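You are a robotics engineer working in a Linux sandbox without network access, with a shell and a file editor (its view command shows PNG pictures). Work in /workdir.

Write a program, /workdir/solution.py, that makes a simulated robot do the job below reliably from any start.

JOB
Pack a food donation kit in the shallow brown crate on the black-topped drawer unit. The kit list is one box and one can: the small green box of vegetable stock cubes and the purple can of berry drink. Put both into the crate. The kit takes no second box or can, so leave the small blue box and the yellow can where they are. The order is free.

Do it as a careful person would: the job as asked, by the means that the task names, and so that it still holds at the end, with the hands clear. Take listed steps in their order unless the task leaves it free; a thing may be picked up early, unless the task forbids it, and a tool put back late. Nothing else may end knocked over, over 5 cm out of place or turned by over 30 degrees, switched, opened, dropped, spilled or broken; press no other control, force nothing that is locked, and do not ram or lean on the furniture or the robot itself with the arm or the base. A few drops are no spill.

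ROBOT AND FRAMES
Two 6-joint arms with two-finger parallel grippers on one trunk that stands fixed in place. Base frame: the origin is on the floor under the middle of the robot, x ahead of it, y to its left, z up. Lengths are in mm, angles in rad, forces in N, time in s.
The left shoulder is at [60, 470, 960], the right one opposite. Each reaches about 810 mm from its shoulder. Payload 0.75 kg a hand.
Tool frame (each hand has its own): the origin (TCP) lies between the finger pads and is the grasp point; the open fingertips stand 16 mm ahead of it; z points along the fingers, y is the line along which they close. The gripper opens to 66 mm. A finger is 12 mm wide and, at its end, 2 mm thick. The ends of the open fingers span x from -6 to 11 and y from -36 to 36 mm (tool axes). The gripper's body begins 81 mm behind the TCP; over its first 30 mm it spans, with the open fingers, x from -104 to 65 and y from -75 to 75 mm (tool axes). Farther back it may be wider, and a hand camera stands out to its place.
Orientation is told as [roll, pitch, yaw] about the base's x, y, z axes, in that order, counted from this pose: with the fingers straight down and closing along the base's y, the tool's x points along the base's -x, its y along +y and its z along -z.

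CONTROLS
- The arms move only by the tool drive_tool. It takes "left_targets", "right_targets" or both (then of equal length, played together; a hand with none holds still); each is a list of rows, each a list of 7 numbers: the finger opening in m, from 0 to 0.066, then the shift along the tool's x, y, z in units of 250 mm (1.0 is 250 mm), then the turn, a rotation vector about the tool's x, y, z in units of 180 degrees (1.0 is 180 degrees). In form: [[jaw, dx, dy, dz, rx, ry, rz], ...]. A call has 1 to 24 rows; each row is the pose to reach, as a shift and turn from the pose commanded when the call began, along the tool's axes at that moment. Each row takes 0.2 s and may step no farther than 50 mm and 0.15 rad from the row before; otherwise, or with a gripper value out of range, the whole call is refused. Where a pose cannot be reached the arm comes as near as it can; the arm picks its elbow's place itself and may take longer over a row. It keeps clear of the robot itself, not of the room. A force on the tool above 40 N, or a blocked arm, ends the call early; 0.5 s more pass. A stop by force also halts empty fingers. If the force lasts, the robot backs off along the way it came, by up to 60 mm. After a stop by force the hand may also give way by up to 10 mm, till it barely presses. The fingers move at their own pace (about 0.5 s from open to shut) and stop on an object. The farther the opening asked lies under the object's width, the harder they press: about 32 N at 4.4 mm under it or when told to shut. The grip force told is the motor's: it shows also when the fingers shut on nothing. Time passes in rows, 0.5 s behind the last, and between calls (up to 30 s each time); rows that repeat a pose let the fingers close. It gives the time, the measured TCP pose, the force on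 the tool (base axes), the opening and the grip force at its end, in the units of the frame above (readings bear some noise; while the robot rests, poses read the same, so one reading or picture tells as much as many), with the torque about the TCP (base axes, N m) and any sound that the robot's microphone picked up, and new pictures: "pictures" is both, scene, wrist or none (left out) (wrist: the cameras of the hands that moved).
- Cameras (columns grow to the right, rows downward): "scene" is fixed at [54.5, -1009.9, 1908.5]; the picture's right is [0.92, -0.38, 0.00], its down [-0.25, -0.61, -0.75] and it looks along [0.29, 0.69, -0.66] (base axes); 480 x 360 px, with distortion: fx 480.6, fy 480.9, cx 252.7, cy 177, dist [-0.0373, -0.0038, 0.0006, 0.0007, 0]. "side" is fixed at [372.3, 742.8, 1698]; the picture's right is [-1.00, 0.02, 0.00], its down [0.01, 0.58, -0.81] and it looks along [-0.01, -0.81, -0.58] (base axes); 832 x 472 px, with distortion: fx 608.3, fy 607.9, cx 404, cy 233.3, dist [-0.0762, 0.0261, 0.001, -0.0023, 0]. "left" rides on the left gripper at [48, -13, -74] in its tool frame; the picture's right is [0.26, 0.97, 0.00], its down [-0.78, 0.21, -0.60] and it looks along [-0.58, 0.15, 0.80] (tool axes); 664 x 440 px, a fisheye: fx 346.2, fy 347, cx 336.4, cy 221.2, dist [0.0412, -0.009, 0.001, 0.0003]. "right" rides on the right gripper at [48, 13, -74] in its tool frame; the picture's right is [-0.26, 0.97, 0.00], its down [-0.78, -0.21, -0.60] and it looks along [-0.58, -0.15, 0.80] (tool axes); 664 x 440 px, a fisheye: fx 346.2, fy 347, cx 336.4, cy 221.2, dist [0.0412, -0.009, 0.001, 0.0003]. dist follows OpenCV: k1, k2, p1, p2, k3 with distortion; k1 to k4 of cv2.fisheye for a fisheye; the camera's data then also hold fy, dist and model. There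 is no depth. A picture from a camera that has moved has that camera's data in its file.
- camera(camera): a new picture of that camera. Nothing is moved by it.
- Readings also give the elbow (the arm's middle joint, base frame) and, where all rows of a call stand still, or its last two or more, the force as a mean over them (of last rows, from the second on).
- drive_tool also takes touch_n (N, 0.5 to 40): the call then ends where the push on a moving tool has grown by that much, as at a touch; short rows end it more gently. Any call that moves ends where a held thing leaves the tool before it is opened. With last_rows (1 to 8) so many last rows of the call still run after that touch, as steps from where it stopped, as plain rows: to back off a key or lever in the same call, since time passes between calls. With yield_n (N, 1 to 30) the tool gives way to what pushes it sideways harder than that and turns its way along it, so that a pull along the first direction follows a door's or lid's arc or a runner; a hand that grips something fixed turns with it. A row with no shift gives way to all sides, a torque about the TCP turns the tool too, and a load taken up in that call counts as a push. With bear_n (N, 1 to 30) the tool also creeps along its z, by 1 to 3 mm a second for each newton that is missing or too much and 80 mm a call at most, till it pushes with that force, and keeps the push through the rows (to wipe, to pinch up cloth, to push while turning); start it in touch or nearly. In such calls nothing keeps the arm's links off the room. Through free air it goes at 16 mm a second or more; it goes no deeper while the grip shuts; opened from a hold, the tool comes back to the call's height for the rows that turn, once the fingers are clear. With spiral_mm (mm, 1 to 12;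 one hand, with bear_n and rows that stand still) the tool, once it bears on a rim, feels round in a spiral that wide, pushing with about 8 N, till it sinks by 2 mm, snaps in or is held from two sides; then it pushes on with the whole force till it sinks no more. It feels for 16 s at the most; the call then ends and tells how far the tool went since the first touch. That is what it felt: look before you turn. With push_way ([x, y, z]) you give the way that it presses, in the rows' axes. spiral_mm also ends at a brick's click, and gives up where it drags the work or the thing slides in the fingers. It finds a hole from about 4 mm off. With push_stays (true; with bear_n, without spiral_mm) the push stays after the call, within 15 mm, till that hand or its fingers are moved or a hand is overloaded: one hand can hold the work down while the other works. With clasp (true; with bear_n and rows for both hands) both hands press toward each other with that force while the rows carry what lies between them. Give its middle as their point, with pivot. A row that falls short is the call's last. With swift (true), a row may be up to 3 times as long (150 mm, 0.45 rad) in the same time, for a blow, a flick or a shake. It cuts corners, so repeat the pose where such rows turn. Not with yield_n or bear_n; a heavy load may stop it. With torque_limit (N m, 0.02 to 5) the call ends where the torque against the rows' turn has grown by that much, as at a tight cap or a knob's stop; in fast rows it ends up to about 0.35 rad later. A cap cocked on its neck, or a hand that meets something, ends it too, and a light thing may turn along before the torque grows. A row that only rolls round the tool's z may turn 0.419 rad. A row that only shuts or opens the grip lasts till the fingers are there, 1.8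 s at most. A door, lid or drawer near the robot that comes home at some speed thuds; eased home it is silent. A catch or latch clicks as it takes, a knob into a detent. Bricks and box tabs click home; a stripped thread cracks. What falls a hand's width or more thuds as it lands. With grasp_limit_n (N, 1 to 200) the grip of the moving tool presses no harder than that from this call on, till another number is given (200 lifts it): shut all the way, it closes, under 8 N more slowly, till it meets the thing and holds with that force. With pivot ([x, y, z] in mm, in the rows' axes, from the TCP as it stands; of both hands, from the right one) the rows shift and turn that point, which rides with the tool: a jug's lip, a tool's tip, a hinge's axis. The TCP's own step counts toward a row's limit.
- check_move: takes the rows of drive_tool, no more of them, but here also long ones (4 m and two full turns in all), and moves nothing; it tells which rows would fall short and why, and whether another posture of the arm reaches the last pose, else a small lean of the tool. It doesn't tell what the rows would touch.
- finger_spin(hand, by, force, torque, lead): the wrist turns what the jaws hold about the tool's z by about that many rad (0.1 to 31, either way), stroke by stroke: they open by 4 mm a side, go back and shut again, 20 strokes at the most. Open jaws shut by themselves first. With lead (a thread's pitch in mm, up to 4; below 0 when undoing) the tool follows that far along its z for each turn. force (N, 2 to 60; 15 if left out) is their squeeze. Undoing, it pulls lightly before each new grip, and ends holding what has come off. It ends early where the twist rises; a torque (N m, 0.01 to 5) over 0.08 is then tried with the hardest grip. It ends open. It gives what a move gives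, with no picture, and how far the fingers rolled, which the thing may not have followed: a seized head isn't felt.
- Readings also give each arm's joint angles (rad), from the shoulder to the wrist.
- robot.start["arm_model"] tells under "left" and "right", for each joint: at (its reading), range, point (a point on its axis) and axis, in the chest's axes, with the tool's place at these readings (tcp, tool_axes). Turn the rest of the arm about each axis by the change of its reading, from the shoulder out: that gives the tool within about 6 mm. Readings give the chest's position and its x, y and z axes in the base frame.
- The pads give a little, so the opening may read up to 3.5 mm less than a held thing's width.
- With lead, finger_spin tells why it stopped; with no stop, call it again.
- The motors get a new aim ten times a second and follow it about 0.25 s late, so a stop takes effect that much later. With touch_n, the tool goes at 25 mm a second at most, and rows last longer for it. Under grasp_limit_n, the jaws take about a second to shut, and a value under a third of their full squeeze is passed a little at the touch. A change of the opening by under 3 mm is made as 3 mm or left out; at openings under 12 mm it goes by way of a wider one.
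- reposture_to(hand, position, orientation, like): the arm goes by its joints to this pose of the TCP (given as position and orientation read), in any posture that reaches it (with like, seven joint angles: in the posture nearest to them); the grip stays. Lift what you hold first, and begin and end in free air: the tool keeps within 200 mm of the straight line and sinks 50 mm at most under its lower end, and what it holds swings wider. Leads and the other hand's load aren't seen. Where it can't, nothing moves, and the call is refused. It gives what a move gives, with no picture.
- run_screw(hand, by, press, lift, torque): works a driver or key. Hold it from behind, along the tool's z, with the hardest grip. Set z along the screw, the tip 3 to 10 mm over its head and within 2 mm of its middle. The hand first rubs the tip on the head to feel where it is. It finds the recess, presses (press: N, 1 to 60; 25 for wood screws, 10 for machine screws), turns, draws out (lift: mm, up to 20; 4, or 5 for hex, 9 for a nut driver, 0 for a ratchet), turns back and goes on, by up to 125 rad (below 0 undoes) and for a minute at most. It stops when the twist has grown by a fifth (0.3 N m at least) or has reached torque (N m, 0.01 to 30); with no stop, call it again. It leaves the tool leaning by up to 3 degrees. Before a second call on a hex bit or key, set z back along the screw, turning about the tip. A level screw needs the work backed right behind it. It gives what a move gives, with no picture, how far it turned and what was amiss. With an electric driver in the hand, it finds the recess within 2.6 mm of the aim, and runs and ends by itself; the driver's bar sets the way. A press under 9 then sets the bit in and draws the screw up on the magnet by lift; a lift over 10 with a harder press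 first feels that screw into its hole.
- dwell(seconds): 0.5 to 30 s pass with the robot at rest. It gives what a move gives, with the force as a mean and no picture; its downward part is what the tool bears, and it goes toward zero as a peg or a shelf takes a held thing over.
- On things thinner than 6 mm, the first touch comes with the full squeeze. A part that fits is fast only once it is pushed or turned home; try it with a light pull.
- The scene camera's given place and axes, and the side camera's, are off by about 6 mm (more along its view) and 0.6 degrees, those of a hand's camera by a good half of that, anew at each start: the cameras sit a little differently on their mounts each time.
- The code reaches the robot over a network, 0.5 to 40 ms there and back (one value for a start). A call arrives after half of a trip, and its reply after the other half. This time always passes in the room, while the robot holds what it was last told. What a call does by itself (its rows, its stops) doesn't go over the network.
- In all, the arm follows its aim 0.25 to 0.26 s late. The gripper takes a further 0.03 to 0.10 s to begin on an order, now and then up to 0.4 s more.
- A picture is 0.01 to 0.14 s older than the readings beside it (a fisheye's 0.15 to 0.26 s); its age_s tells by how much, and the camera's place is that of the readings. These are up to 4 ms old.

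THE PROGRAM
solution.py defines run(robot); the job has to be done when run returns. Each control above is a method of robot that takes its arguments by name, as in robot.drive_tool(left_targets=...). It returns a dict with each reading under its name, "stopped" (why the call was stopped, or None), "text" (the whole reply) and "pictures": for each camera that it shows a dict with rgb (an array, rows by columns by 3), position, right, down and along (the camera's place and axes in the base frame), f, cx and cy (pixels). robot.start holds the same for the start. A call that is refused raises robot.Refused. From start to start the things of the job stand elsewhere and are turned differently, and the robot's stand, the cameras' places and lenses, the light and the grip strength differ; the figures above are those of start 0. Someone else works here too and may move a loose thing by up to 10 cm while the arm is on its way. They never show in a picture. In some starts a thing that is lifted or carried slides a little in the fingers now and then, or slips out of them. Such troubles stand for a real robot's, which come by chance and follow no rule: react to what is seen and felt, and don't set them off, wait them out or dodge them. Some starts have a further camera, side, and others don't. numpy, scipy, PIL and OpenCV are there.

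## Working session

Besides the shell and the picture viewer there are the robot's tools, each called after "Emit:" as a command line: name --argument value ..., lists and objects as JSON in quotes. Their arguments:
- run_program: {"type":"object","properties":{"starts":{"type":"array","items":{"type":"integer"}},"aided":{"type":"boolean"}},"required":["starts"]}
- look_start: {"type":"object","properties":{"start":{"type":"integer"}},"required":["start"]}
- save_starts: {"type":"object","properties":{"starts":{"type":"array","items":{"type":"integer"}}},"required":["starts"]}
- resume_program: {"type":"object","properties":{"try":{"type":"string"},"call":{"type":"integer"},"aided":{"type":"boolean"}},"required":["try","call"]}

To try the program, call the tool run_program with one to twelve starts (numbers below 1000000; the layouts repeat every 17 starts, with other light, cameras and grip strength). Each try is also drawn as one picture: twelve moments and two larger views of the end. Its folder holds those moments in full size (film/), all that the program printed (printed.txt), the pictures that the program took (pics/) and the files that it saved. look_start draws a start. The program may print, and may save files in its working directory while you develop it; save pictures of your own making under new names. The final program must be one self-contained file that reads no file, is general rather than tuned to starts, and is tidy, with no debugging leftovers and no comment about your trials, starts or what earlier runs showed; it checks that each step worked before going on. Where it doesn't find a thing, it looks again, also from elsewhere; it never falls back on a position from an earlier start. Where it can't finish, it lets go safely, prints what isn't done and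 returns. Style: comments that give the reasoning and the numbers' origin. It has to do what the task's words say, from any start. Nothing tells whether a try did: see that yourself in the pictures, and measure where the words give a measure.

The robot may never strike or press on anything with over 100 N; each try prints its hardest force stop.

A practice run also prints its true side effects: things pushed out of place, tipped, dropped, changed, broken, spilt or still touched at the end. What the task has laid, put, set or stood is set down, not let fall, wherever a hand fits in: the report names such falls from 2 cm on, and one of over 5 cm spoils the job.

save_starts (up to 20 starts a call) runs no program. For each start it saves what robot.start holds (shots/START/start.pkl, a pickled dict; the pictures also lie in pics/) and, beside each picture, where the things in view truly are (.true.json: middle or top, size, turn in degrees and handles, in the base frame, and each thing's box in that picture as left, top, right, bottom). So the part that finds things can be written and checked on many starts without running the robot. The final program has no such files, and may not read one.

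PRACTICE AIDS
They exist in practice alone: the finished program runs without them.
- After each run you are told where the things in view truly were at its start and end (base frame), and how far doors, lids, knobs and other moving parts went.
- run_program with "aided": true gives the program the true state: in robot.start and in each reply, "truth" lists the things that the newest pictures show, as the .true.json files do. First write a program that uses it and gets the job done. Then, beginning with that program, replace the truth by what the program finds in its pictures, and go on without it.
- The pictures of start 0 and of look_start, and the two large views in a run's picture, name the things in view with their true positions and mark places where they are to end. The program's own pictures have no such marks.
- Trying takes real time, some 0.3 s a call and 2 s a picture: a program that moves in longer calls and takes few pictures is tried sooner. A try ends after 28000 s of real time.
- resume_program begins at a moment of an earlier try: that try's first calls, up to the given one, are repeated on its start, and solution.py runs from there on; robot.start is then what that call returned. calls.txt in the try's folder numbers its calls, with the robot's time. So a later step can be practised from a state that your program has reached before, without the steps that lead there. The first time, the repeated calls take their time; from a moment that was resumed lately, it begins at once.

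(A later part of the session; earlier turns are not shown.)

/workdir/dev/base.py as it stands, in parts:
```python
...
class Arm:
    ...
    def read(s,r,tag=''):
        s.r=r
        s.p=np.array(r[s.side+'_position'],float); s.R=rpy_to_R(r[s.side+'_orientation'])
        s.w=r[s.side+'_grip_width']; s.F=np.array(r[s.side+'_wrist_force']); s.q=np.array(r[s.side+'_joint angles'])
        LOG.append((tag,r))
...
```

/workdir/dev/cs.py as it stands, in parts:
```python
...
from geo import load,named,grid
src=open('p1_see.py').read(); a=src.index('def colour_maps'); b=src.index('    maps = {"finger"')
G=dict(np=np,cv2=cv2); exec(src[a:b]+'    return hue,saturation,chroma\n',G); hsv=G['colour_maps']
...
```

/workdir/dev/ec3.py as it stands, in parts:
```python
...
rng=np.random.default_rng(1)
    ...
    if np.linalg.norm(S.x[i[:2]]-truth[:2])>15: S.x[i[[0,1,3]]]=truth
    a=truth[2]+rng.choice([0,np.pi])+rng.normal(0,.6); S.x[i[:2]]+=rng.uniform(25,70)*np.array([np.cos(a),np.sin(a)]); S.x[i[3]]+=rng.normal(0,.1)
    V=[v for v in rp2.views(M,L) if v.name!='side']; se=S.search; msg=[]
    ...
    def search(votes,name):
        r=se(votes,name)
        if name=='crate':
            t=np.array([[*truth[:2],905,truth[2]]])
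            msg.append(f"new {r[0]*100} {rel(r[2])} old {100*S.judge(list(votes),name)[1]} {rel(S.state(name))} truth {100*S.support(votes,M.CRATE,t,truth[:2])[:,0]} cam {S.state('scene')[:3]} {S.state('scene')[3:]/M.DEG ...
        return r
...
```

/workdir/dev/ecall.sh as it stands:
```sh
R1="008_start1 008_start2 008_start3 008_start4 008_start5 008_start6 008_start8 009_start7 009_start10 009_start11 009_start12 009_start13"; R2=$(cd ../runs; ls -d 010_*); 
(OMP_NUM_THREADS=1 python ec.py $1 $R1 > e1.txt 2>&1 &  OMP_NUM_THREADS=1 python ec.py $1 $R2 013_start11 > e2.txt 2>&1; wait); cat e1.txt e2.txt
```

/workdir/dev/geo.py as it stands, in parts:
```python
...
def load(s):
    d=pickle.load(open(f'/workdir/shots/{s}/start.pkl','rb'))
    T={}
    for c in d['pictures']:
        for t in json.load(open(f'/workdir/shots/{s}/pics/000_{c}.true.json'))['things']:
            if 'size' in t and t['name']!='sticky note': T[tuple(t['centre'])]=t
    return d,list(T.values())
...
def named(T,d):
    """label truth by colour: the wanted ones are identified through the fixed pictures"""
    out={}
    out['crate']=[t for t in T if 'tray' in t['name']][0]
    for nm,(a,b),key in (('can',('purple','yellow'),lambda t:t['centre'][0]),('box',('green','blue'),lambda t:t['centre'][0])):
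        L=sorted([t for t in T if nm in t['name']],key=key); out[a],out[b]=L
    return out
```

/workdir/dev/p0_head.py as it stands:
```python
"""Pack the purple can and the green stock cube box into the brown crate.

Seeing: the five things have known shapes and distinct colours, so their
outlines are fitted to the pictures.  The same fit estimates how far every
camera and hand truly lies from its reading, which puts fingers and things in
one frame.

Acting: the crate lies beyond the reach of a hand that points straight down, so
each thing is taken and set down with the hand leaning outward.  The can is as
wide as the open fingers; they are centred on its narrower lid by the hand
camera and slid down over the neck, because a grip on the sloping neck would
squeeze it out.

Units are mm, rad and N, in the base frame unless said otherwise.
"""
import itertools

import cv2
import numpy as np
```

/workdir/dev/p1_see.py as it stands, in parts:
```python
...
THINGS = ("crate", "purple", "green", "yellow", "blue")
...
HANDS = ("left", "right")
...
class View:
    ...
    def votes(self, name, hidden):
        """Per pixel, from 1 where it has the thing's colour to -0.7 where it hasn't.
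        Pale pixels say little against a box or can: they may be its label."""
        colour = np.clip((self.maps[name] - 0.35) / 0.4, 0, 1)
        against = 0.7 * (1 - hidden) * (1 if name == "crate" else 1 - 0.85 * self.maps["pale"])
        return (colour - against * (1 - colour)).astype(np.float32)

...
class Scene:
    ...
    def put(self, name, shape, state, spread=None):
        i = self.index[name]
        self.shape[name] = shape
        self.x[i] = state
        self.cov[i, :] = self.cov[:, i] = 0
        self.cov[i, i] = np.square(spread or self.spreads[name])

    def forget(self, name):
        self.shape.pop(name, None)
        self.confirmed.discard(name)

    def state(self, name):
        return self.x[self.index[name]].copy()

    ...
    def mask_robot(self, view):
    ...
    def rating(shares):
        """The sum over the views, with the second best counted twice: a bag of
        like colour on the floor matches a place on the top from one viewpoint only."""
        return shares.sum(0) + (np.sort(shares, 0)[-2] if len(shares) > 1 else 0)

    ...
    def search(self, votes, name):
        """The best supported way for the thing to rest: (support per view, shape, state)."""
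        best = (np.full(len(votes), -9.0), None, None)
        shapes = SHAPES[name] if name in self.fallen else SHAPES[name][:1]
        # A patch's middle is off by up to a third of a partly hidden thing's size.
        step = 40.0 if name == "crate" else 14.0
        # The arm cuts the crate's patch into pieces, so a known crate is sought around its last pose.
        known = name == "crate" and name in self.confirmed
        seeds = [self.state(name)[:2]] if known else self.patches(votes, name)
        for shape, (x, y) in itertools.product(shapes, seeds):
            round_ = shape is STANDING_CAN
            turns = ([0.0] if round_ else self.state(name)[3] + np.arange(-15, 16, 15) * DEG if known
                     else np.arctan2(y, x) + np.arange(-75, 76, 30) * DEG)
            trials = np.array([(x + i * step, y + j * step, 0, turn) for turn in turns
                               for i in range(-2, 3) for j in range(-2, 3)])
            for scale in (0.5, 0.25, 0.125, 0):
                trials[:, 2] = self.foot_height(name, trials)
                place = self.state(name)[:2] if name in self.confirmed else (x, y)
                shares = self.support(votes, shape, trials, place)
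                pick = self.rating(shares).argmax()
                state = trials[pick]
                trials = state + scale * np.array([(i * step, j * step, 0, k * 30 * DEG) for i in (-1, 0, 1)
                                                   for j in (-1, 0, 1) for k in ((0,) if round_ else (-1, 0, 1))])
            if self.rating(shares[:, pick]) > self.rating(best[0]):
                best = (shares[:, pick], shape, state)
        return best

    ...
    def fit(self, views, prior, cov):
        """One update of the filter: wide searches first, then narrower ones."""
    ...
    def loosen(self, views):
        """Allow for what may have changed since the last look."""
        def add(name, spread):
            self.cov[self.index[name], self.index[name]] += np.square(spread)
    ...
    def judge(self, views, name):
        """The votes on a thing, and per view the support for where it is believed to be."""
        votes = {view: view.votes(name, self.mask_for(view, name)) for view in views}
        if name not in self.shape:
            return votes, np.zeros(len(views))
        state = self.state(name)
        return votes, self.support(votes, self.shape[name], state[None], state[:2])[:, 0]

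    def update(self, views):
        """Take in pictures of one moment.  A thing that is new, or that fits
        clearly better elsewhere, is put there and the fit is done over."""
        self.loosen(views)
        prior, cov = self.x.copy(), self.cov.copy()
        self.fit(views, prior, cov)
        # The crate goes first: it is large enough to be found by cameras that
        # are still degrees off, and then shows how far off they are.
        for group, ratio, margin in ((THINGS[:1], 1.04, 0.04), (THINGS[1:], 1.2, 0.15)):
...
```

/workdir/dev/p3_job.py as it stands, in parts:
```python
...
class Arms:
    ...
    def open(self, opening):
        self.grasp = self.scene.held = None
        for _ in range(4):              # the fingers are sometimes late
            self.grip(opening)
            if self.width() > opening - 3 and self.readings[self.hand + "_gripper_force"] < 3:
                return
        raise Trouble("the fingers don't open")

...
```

```bash
cd /workdir/dev; python - <<'E'
s=open('p1_see.py').read()
s=s.replace('''                pick = self.rating(shares).argmax()
''','''                # Of two places that fit a half hidden crate alike, the nearer one is meant.
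                pick = (self.rating(shares) - known * np.linalg.norm(trials[:, :2] - place, axis=1) / 800).argmax()
''')
open('p1_see.py','w').write(s)
for f in ('ec.py','ec3.py'):
    s=open(f).read()
    s=s.replace("S.x[i[3]]+=rng.normal(0,.1)","S.x[i[3]]+=rng.normal(0,.1); S.put('crate',M.CRATE,S.state('crate'),[25,25,1,8*M.DEG])")
    open(f,'w').write(s)
E
python ec3.py 009_start10 009_start11 010_start15;  bash ecall.sh moved | grep -E " [0-9]*(1[4-9]|[2-9][0-9])/|/[0-9]*[3-9]"; echo still;  bash ecall.sh still | grep -E " [0-9]*(1[4-9]|[2-9][0-9])/|/[0-9]*[3-9]"
```

```text
009_start10 7 new [53.5] [-4. 70.  2.] old [35.9] [ 46.  20. -17.] truth [55.8] cam [-2.   9.3 -3.8] [ 0.1  0.3 -0.1] -> [ 5. 63.  1.]
009_start10 9 new [55.6] [-79.  32. -37.] old [43.6] [-64.  -1.   1.] truth [52.3] cam [-0.8 10.2 -3.5] [ 0.1  0.3 -0.2] -> [-91.  33. -39.]
009_start11 8 new [60.4] [-44.  -1.  17.] old [49.8] [-97.  -3.   2.] truth [60.6] cam [0.1 4.2 7.4] [-0.1  0.3 -0.2] -> [-52.  -7.  18.]
009_start11 9 new [65.4] [-12.  12.   0.] old [60.1] [-26.   6.   8.] truth [62.1] cam [-0.3  3.8  7.2] [-0.1  0.2 -0.3] -> [-26.   6.   8.]
009_start11 12 new [59.1] [-53.  -3.  19.] old [42.] [-53.  -3.   1.] truth [62.1] cam [0.3 3.9 6.7] [-0.1  0.3 -0.2] -> [-59.  -9.  20.]
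009_start11 6 new [67.6] [-62.   4.  25.] old [60.2] [-83.  -3.   2.] truth [72.9] cam [0.3 5.4 8.2] [-0.1  0.2 -0.2] -> [-62.  -7.  23.]
009_start11 7 new [61.3] [-66.   5.  11.] old [46.1] [-80.  -1.  -0.] truth [64.6] cam [0.  5.3 7.7] [-0.1  0.3 -0.3] -> [-117.   -4.    2.]
010_start15 5 new [122.2] [-7. -8. -1.] old [114.6] [14. -7. -1.] truth [115.1] cam [ 6.8  3.8 -3.8] [-0.3  0.2 -0.3] -> [14. -7. -1.]
010_start15 10 new [87.9] [-45. -14.  -5.] old [86.3] [-41. -10.  -1.] truth [88.] cam [ 8.3  4.7 -3.4] [-0.3  0.3 -0.5] -> [-41. -10.  -1.]
008_start2 3/0 1/0 3/0 14/0 3/0 3/0 3/0 3/0 3/1 2/0
008_start5 9/0 9/0 9/0 9/0 10/0 10/0 14/4 9/0 9/0 10/2
009_start13 4/0 5/1 33/2 4/0 3/1 6/1 5/1 2/1 2/0 6/4 5/1
010_start15 5/0 9/0 9/1 7/0 9/0 10/0 9/0 30/0 21/8 13/0 12/1 11/1 13/0 12/1 13/0
010_start23 4/0 2/0 2/0 0/0 1/0 1/0 1/0 1/0 9/4 1/0 4/1
010_start25 4/0 7/2 0/0 4/0 11/3 2/0 12/3 6/0 4/1 5/0 5/0 8/0 4/1 8/1
013_start11 43/20 2/0 2/0
still
```

```bash
cd /workdir/dev; (OMP_NUM_THREADS=1 python t1.py scene,hand "range(0,57)" | cut -c1-125 > e1.txt; ) ; cat e1.txt
```

```text
 0 c:   3   4  -0d(1.7) p:   0   2(0.5) g:   0   1  -0d(1.4) y:   1   1(0.9) b:  -0   0  -1d(1.6) [-2.  2. -7.] [-0.3 -2.2  2
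 1 c:  -1  -5  -0d(1.4) p:  -2  -2(0.4) g:  -2  -3  -1d(1.3) y:  -3  -8(0.9) b:  -1  -5  -1d(1.7) [ 1. -1. -2.] [ 0.9 -1.  -1
 2 c:   2  -8  -0d(1.6) p:   1  -6(1.1) g:   0  -6  -1d(1.4) y:   1  -8(1.2) b:   1  -9  -0d(1.8) [ 2. -3. -1.] [-0.5 -0.   0
 3 c:  14 -11   0d(1.4) p:   7  -9(0.4) g:   7 -10   2d(2.0) y:  11 -13(0.8) b:  13 -11   0d(1.4) [ 0. -0. -3.] [-2.6 -0.   1
 4 c:   0   3  -0d(1.0) p:  -5   5(0.5) g:  -4   4  -0d(1.3) y:  -7  -1(0.6) b:  -4   1  -1d(1.8) [ 1. -2. -3.] [ 3.3  0.2 -2
 5 c:   4  -7  -0d(1.6) p:  -1  -3(0.4) g:   1  -5  -0d(1.4) y:  -1  -8(0.9) b:   0  -9  -1d(1.4) [-1. -2. -3.] [ 3.6 -1.3 -3
 6 c:   3  -1  -0d(1.7) p:   0   3(0.3) g:   1   2  -1d(1.5) y:   0  -3(0.3) b:   0  -1  -1d(1.8) [ 1. -0. -1.] [ 0.6  0.6 -5
 7 c:   1  -5  -0d(2.3) p:  -2 -16(0.7) g:   1  -3  -2d(0.9) y:  -3 -12(0.3) b:  -0  -3   3d(0.9) [1. 2. 1.] [-0.3  2.  -2.2]
 8 c:   1  -4  -0d(1.9) p:  -2  -2(0.6) g:  -3  -2   1d(1.6) y:  -2  -4(1.3) b:  -2  -3  -1d(1.4) [-1.  1. -5.] [ 2.8 -3.1 -2
 9 c:   3  -4   0d(1.8) p:   2  -4(0.8) g:   2  -3   0d(1.3) y:   4  -7(0.7) b:   3  -4   0d(1.3) [-1. -1.  0.] [-1.3  0.2 -2
10 c:   5   6  -0d(1.2) p:-------- g:   3   7  -1d(1.1) y:   4   5(1.3) b:   2   7  -1d(0.9) [-1. -1. -3.] [0.7 1.4 3.8] [-0.
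11 c:  -1  -1  -0d(1.2) p:  -3  -1(0.6) g:  -2  -1  -0d(1.6) y:  -3  -2(1.5) b:  -3  -1  -3d(1.7) [-0. -2. -3.] [ 3.1 -1.4 -2
12 c:   5  12   1d(1.7) p:   2   4(0.5) g:   2  10   2d(1.5) y:   1   9(0.7) b:   4   9   1d(1.7) [-2.  1. -2.] [-1.1  0.4  0
13 c:   5  -2   1d(1.5) p:   3  -6(0.7) g:   2  -4   0d(1.7) y:   6  -8(1.1) b:   7  -6   0d(1.6) [-1. -3. -0.] [-1.8 -0.6 -1
14 c:  -0  -2   0d(1.7) p:   1  -2(0.6) g:  -1  -3  -1d(1.4) y:   1  -5(0.9) b:   1  -4   1d(1.2) [-1. -4. -3.] [0.9 0.2 1.4]
15 c:   1  -8   0d(1.7) p:  -2  -8(1.1) g:  -3  -7   1d(2.0) y:  -1  -8(1.2) b:  -2  -7   1d(1.3) [2. 0. 3.] [ 0.1 -4.7 -0. ]
16 c:   4   4   1d(1.7) p:   2   3(0.7) g:   2   2   1d(1.7) y:   6  -1(1.6) b:   3   1  -0d(1.3) [-1. -4.  1.] [0.7 4.2 3.2]
17 c:  -3   1  -0d(1.4) p:  -3  -0(1.0) g:  -4  -2   0d(2.1) y:  -5  -2(1.7) b:  -4  -3   2d(2.2) [ 1. -0. -6.] [ 0.8 -2.   2
18 c:   2   2  -0d(1.8) p: -15  -1(0.3) g:  -1   0   0d(1.6) y: -19   1(1.0) b:   0  -2  -0d(2.1) [ 0.  1. -1.] [ 1.  -0.8 -2
19 c:   7  -1  -1d(2.0) p:   3  -2(0.7) g:   3  -1   0d(1.2) y:   1  -1(0.4) b:   0  -4  -0d(1.5) [ 2.  0. -1.] [-1.1  0.1  0
20 c:   6   1   0d(1.5) p:   6  -4(0.6) g:   5  -2   2d(1.8) y:  10  -1(1.6) b:   8  -1   1d(1.4) [-0.  1. -2.] [-4.2  0.6  1
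21 c:  -3   2   0d(1.4) p:  -4   6(0.2) g:  -4   4   0d(1.6) y:  -4  -2(1.3) b:  -5   1   1d(1.9) [-1. -2.  0.] [ 3.5 -0.1 -2
22 c:  -1  -1   1d(1.5) p:  -3  -3(0.5) g:  -4  -4   1d(1.8) y:   3  -5(1.0) b:   2  -4   0d(1.4) [-0. -3. -2.] [ 3.5 -1.4 -4
23 c:   3  -6  -0d(1.8) p:  -0  -1(0.3) g:   1  -3   1d(1.5) y:   1  -6(1.2) b:   1  -5  -0d(1.5) [-0. -2. -2.] [ 1.   0.8 -5
24 c:   1  -0   0d(2.3) p:  -2 -11(0.8) g:   1   0  -0d(1.7) y:   2   4(0.5) b:   2   4   2d(0.7) [ 0.  2. -0.] [-0.7  1.9 -2
25 c:  -3   2  -0d(1.8) p:  -4  -2(0.7) g:  -6  -1   1d(1.7) y:  -3  -3(1.2) b:  -3  -1  -0d(1.3) [ 0. -0.  0.] [ 2.7 -3.  -2
26 c:   2  -2   1d(1.5) p:   0  -2(0.8) g:   2  -3   0d(1.7) y:   5  -6(1.2) b:   3  -5   1d(1.1) [ 0. -2. -0.] [-0.9  0.5 -2
27 c:   2  -3   1d(1.3) p:  -0  -1(0.3) g:   0  -2  -0d(1.4) y:   3  -4(1.5) b:   1  -2  -1d(0.9) [-0. -3. -1.] [0.8 1.3 3.2]
28 c:   2 -13  -0d(1.5) p:  -2  -4(0.8) g:  -1  -7  -2d(1.5) y:  -1  -8(1.6) b:  -0  -8   0d(2.0) [-0. -2. -2.] [ 3.9 -1.4 -1
29 c:   9   2  -1d(1.6) p:   4   4(0.3) g:   6   5   5d(1.3) y:   2   3(1.2) b:   5   2  -0d(1.6) [ 1.  4. -3.] [-1.   0.2  1
30 c:  -1   6  -0d(2.1) p:  -1  -3(0.2) g:  -2   7   6d(1.0) y:  -2   6(0.7) b:  -5   3  -2d(1.6) [0. 0. 0.] [-3.   0.3 -1.5]
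31 c:  -2   2   1d(1.3) p:   1  -1(0.8) g:  -2  -3   0d(1.1) y:   4  -2(1.2) b:   3   0   1d(1.2) [-1. -3.  2.] [1.2 0.6 0.7]
32 c:   6  -5  -0d(1.6) p:   2  -6(1.1) g:   2  -4  -1d(2.0) y:   2  -6(1.4) b:   2  -7  -1d(1.4) [-1.  2.  1.] [-0.2 -5.1  0
33 c:   7  16   1d(1.6) p:   3   9(0.6) g:   3  10   1d(2.1) y:-------- b:   5  12   0d(1.6) [ 1.  2. -6.] [-0.3  3.8  2.3] [
34 c:  -3   3  -0d(1.0) p:  -6   4(0.7) g:  -7   2   1d(1.7) y: -21   8(0.7) b:  -6   1   1d(1.8) [ 1. -0. -3.] [ 1.  -1.7  2
35 c:  -0  -2   0d(1.9) p:  -1  11(0.2) g:  -2  -3   0d(1.4) y:  -0  -5(1.3) b:  -1  -4   1d(1.7) [ 0.  0. -5.] [ 0.7 -1.1 -1
36 c:   5  -1  -0d(1.9) p:   4  -2(0.6) g:   3  -1   1d(1.3) y:   5  -1(0.2) b:   4  -2  -0d(1.4) [ 4. -3. -2.] [-0.7 -0.3 -0
37 c:   7  -8  -0d(0.9) p:   5  -8(0.4) g:   6  -7   1d(1.8) y:   9 -10(2.0) b:   8  -8  -0d(1.7) [ 1. -2. -1.] [-3.5  0.3  2
38 c:  -3  -3   0d(1.3) p:  -6   0(0.4) g:  -6  -2  -0d(1.2) y:  -8  -8(1.1) b:  -7  -5   1d(2.0) [-3. -4.  1.] [ 3.9  0.5 -3
39 c:  -2  -1   0d(1.6) p:  -5  -1(0.6) g:  -5  -1  -0d(1.6) y:  -3  -5(1.0) b:  -2  -3  -0d(1.2) [ 1. -1. -2.] [ 3.2 -1.6 -4
40 c:   8   0  -0d(1.8) p:   6   4(0.3) g:   8   5  -1d(1.4) y:   6  -0(1.1) b:   7   3  -1d(1.3) [ 0. -3. -6.] [-0.5  1.3 -5
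41 c:   3   1   0d(2.1) p:  -1 -13(0.2) g:   3  -0  -1d(1.7) y:  -2  -9(0.3) b:   1  -0   4d(0.7) [-1.  3. -0.] [ 0.7  2.2 -2
42 c:  -3  -6  -1d(1.2) p:  -5  -2(0.4) g:  -5  -2  -0d(1.5) y:  -5  -4(1.0) b:  -5  -4  -1d(1.0) [ 1. -3. -5.] [ 3.3 -2.5 -1
43 c:   7   5  -1d(1.4) p:   4   2(0.9) g:   4   4  -1d(2.1) y:  -0   0(0.7) b:   1   1  -2d(1.3) [-3.  2. -2.] [-2.2  0.6 -2
44 c:   4  -1   0d(1.6) p:   2   1(0.4) g:   2   0  -0d(1.4) y:   4  -2(1.2) b:   2  -1  -1d(1.3) [-1. -2.  1.] [0.7 1.2 3. ]
45 c:  -1   4   0d(1.8) p:  -4   2(0.6) g:  -3   3  -0d(1.8) y:  -3   2(1.2) b:  -3   1  -0d(1.7) [1. 1. 1.] [ 2.6 -1.6 -2.4]
46 c:   3  -6   1d(1.2) p:-------- g:   2  -6   3d(1.2) y:   2  -4(1.2) b:   4  -5   1d(1.6) [ 1. -2. -3.] [0.8 0.  0.8] [-0.
47 c:  11   3   1d(1.4) p:   7  -0(0.7) g:   6   0  -1d(1.7) y:   7   0(1.0) b:   7   1  -1d(1.6) [-1.  2.  1.] [-2.1 -1.3 -1
48 c:   0  -1  -0d(1.1) p:  -1  -1(0.7) g:  -2  -3  -1d(1.0) y:  -2  -3(1.0) b:  -1  -3   1d(1.3) [ 1. -3.  2.] [ 1.1 -0.3  1
49 c:  -6  -1   1d(0.9) p:  -4  -6(1.0) g:  -7  -4   1d(1.3) y:  -2  -2(0.8) b:  -4  -1   1d(1.2) [ 5. -1.  1.] [-0.5 -4.6 -0
50 c:  -2   2   1d(1.3) p:  -3   3(0.7) g:  -3   2  -2d(1.5) y:  -0  -1(1.2) b:  -3   1  -1d(1.3) [-0. -2. -2.] [0.2 3.9 2.9]
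51 c:   0  -4   0d(1.4) p:  -3  -4(0.9) g:  -1  -4  -0d(1.6) y:  -1  -4(1.7) b:  -2  -4   1d(1.9) [ 0. -3. -1.] [ 2.3 -1.7  2
52 c:  -2  -2  -0d(1.3) p:  -5  -1(0.6) g:  -4  -2   0d(1.5) y:  -5  -5(0.3) b:  -4  -3  -0d(2.0) [ 2. -2. -4.] [ 0.5 -1.1 -1
53 c:   7  -1  -1d(1.9) p:   6  -1(0.8) g:   5  -1   0d(1.5) y:   4   9(0.6) b:   6  -3   1d(1.6) [-1. -0.  4.] [-0.9  0.5 -0
54 c:   7 -14  -0d(1.7) p:-------- g:   6 -12  -0d(1.5) y:   1  -3(0.4) b:   9 -14  -1d(1.8) [ 1.  0. -3.] [-2.6  0.1  2.9] [
55 c:  -5  -0  -0d(1.6) p:  -7   3(0.6) g:  -7   1  -0d(1.7) y:  -6  -4(1.4) b:  -7  -2   1d(2.2) [-1. -2.  2.] [ 3.5  1.1 -3
56 c:  -2   6   0d(1.6) p:  -3   2(0.8) g:  -4   3   1d(1.6) y:  -9   6(0.5) b:  -3   3   1d(1.4) [-1. -0.  2.] [ 2.5 -1.4 -4
```

```bash
cd /workdir/dev; python - <<'E'
s=open('p1_see.py').read()
a=s.index("    def update(self, views):")
s=s[:a]+'''    def relocate(self, views, name, ratio, margin):
        """Put a thing that is new, or that fits clearly better elsewhere, there, and tell so."""
        votes, shares = self.judge(views, name)
        new, shape, state = self.search(votes, name)
        clearest = new.argmax()         # a thing already known must fit better in that view as well
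        if (self.rating(new) > ratio * max(self.rating(shares), 0) + margin
                and (name not in self.confirmed or new[clearest] > ratio * shares[clearest] + margin / 2)):
            self.put(name, shape, state)
            return True
        if shares.sum() < -0.2:         # its place is in plain view, and empty
            self.forget(name)
        return False

    def update(self, views):
        """Take in pictures of one moment.  The crate goes first: it is large enough to be
        found by cameras that are still degrees off, and then shows how far off they are."""
        self.loosen(views)
        # A hand's camera is too near to the crate to tell that it has moved.
        judges = [view for view in views if view.name not in HANDS or "crate" not in self.confirmed]
        for view in views:
            self.mask_robot(view)
        self.relocate(judges, "crate", 1.04, 0.04)
        prior, cov = self.x.copy(), self.cov.copy()
        self.fit(views, prior, cov)
        moved = [name for name in THINGS[1:] if name != self.held and self.relocate(views, name, 1.2, 0.15)]
        if moved:                       # do the fit over, with these things in their new places
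            i = np.concatenate([self.index[name] for name in moved])
            prior[i], cov[i, :], cov[:, i] = self.x[i], self.cov[i, :], self.cov[:, i]
            self.fit(views, prior, cov)
        for name in THINGS:
            shares = self.judge(views, name)[1]
            self.evidence[name] = dict(zip((view.name for view in views), shares))
            if np.sum(shares > 0.1) > 1:
                self.confirmed.add(name)
'''
open('p1_see.py','w').write(s)
E
python ec3.py 009_start10 009_start11 010_start15;  bash ecall.sh moved | grep -E " [0-9]*(1[4-9]|[2-9][0-9])/|/[0-9]*[3-9]"; echo still;  bash ecall.sh still | grep -E " [0-9]*(1[4-9]|[2-9][0-9])/|/[0-9]*[3-9]"
```

```text
009_start10 4 new [60.7] [-4. 71.  3.] old [45.7] [42. 12. -1.] truth [61.2] cam [-2.6  4.6 -3.5] [ 0.2  0.2 -0.2] -> [-2. 72.  2.]
009_start10 7 new [53.4] [-5. 77. -0.] old [31.2] [ 54.  48. -15.] truth [55.8] cam [-1.6  8.8 -4.3] [ 0.1  0.3 -0.2] -> [ 4. 65.  1.]
009_start11 8 new [59.1] [-44.   1.  18.] old [52.7] [-65.   2.   7.] truth [60.8] cam [-0.   4.   7.5] [-0.1  0.3 -0.2] -> [-53.  -5.  18.]
009_start11 9 new [60.3] [-51.  18.  25.] old [51.1] [-64.  33.  10.] truth [62.2] cam [-0.2  3.5  6.9] [-0.1  0.3 -0.2] -> [-52. -10.  22.]
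009_start11 7 new [59.] [-52.  15. -35.] old [52.1] [-59.  22.  -5.] truth [64.5] cam [0.1 5.2 8.1] [-0.1  0.3 -0.2] -> [-56.   1. -34.]
009_start11 12 new [61.4] [-38.  14.  -3.] old [59.1] [-45.   1.   1.] truth [62.] cam [0.5 3.6 6.7] [-0.1  0.3 -0.2] -> [-44.  -3.   1.]
008_start3 11/1 11/1 9/1 10/1 10/0 10/0 9/1 7/1 33/12 7/1 7/1 6/0 5/0
009_start10 9/1 45/14 1/0 2/1 2/1 4/0 3/0 5/0 1/0 1/0 2/0
009_start11 2/0 2/0 3/0 3/0 3/0 4/0 4/0 4/0 4/0 3/0 4/0 34/10 10/3 4/0 5/0
010_start15 8/0 6/0 5/1 8/1 8/0 8/0 10/0 58/0 12/0 13/0 12/1 12/1 13/0 12/1 13/0
still
```

```bash
cd /workdir/dev; cp p1_see.py p1_see.v4; python - <<'E'
s=open('p1_see.py').read()
s=s.replace('''        against = 0.7 * (1 - hidden) * (1 if name == "crate" else 1 - 0.85 * self.maps["pale"])
''','''        against = 0.7 * (1 - 0.6 * hidden if name == "crate" else (1 - hidden) * (1 - 0.85 * self.maps["pale"]))
''')
open('p1_see.py','w').write(s)
E
python ec3.py 009_start10 009_start11 010_start15;  bash ecall.sh moved | grep -E " [0-9]*(1[4-9]|[2-9][0-9])/|/[0-9]*[3-9]"; echo still;  bash ecall.sh still | grep -E " [0-9]*(1[4-9]|[2-9][0-9])/|/[0-9]*[3-9]"
```

```text
009_start11 8 new [54.4] [-44.   1.  18.] old [47.9] [-65.   2.   7.] truth [58.5] cam [-0.   4.   7.5] [-0.1  0.3 -0.2] -> [-53.  -5.  18.]
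010_start15 14 new [81.9] [-54.   5.  10.] old [75.] [-68.   5.   3.] truth [81.9] cam [ 9.8  5.7 -3.1] [-0.4  0.4 -0.6] -> [-57.  -8.   1.]
008_start3 11/1 11/1 9/1 10/1 10/0 10/0 9/1 7/1 33/12 8/1 7/1 6/0 5/0
009_start11 2/0 2/0 2/0 3/0 3/0 4/0 4/0 4/0 4/0 3/0 4/0 58/19 10/3 4/0 5/0
010_start15 7/0 6/0 5/1 8/1 8/0 8/0 10/0 58/0 12/0 13/0 12/1 12/1 13/0 12/1 13/0
still
```

```bash
cd /workdir/dev; cat > mv.py <<'E'
import glob,re,numpy as np,os
from geo import load,named
for d in sorted(glob.glob('../runs/0*_start*')):
    if not os.path.exists(d+'/trace.txt') or int(d.split('/')[-1][:3])<8: continue
    s=int(d.split('start')[1]); last={}; held=set()
    try: c=named(*load(s)[::-1])['crate']
    except Exception: c=named(*load(s%17)[::-1])['crate']
    a=np.radians(c['yaw']%180); R=np.array([[np.cos(a),np.sin(a)],[-np.sin(a),np.cos(a)]])
    for l in open(d+'/trace.txt'):
        if 'FAULT' in l or 'left the tool' in l: break
        if 'take/grip' in l: held.add(cur)
        if 'GRASP' in l: cur=l.split()[1][0]
        if 'LOOK' in l:
            for n,x,y,t in re.findall(r'\b([pgyb]):(-?\d+),(-?\d+),(-?\d+)',l):
                p=np.array([x,y,t],float)
                if n in last and n not in held and np.hypot(*(p-last[n])[:2])>22:
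                    print(d[8:],n,'from',R@(last[n][:2]-c['centre'][:2]),'to',R@(p[:2]-c['centre'][:2]),round(np.hypot(*(p-last[n])[:2])),'turn',(p[2]-last[n][2]+90)%180-90)
                last[n]=p
E
python mv.py
```

```text
008_start3 p from [-376.3  114.7] to [-385.8   36.5] 79 turn -9.0
008_start8 g from [-295.5  235.3] to [-340.9  201.3] 57 turn -9.0
009_start11 p from [-328.4   98.5] to [-313.1    8.8] 91 turn 18.0
009_start9 p from [-227.6  107.7] to [-205.2  181.9] 78 turn 13.0
010_start15 p from [-345.2    6.7] to [-296.9  -45.5] 71 turn 1.0
010_start18 y from [-268. -196.] to [-354.9  -92.2] 135 turn 0.0
010_start18 y from [-354.9  -92.2] to [-281.  -177.6] 113 turn 0.0
010_start18 y from [-280.2 -179.7] to [-352.  -80.] 123 turn -2.0
010_start18 y from [-352.  -80.] to [-268.8 -193.9] 141 turn -3.0
010_start19 p from [-216.2  176.8] to [-196.   241.2] 67 turn 2.0
010_start20 g from [-238.2  142.4] to [-190.2  121.8] 52 turn -5.0
010_start21 p from [-302.6  185.1] to [-262.3  143.3] 58 turn 12.0
010_start24 p from [-366.4   21.5] to [-300.2   50.2] 72 turn -16.0
010_start25 p from [-368.9  189.5] to [-363.1  220. ] 31 turn 9.0
013_start10 p from [-357.8  184.5] to [-341.2  138. ] 49 turn -11.0
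013_start10 b from [-237.6   18.7] to [ 52.7 439.3] 511 turn -64.0
013_start10 b from [ 52.7 439.3] to [-238.3   18.1] 512 turn 64.0
```

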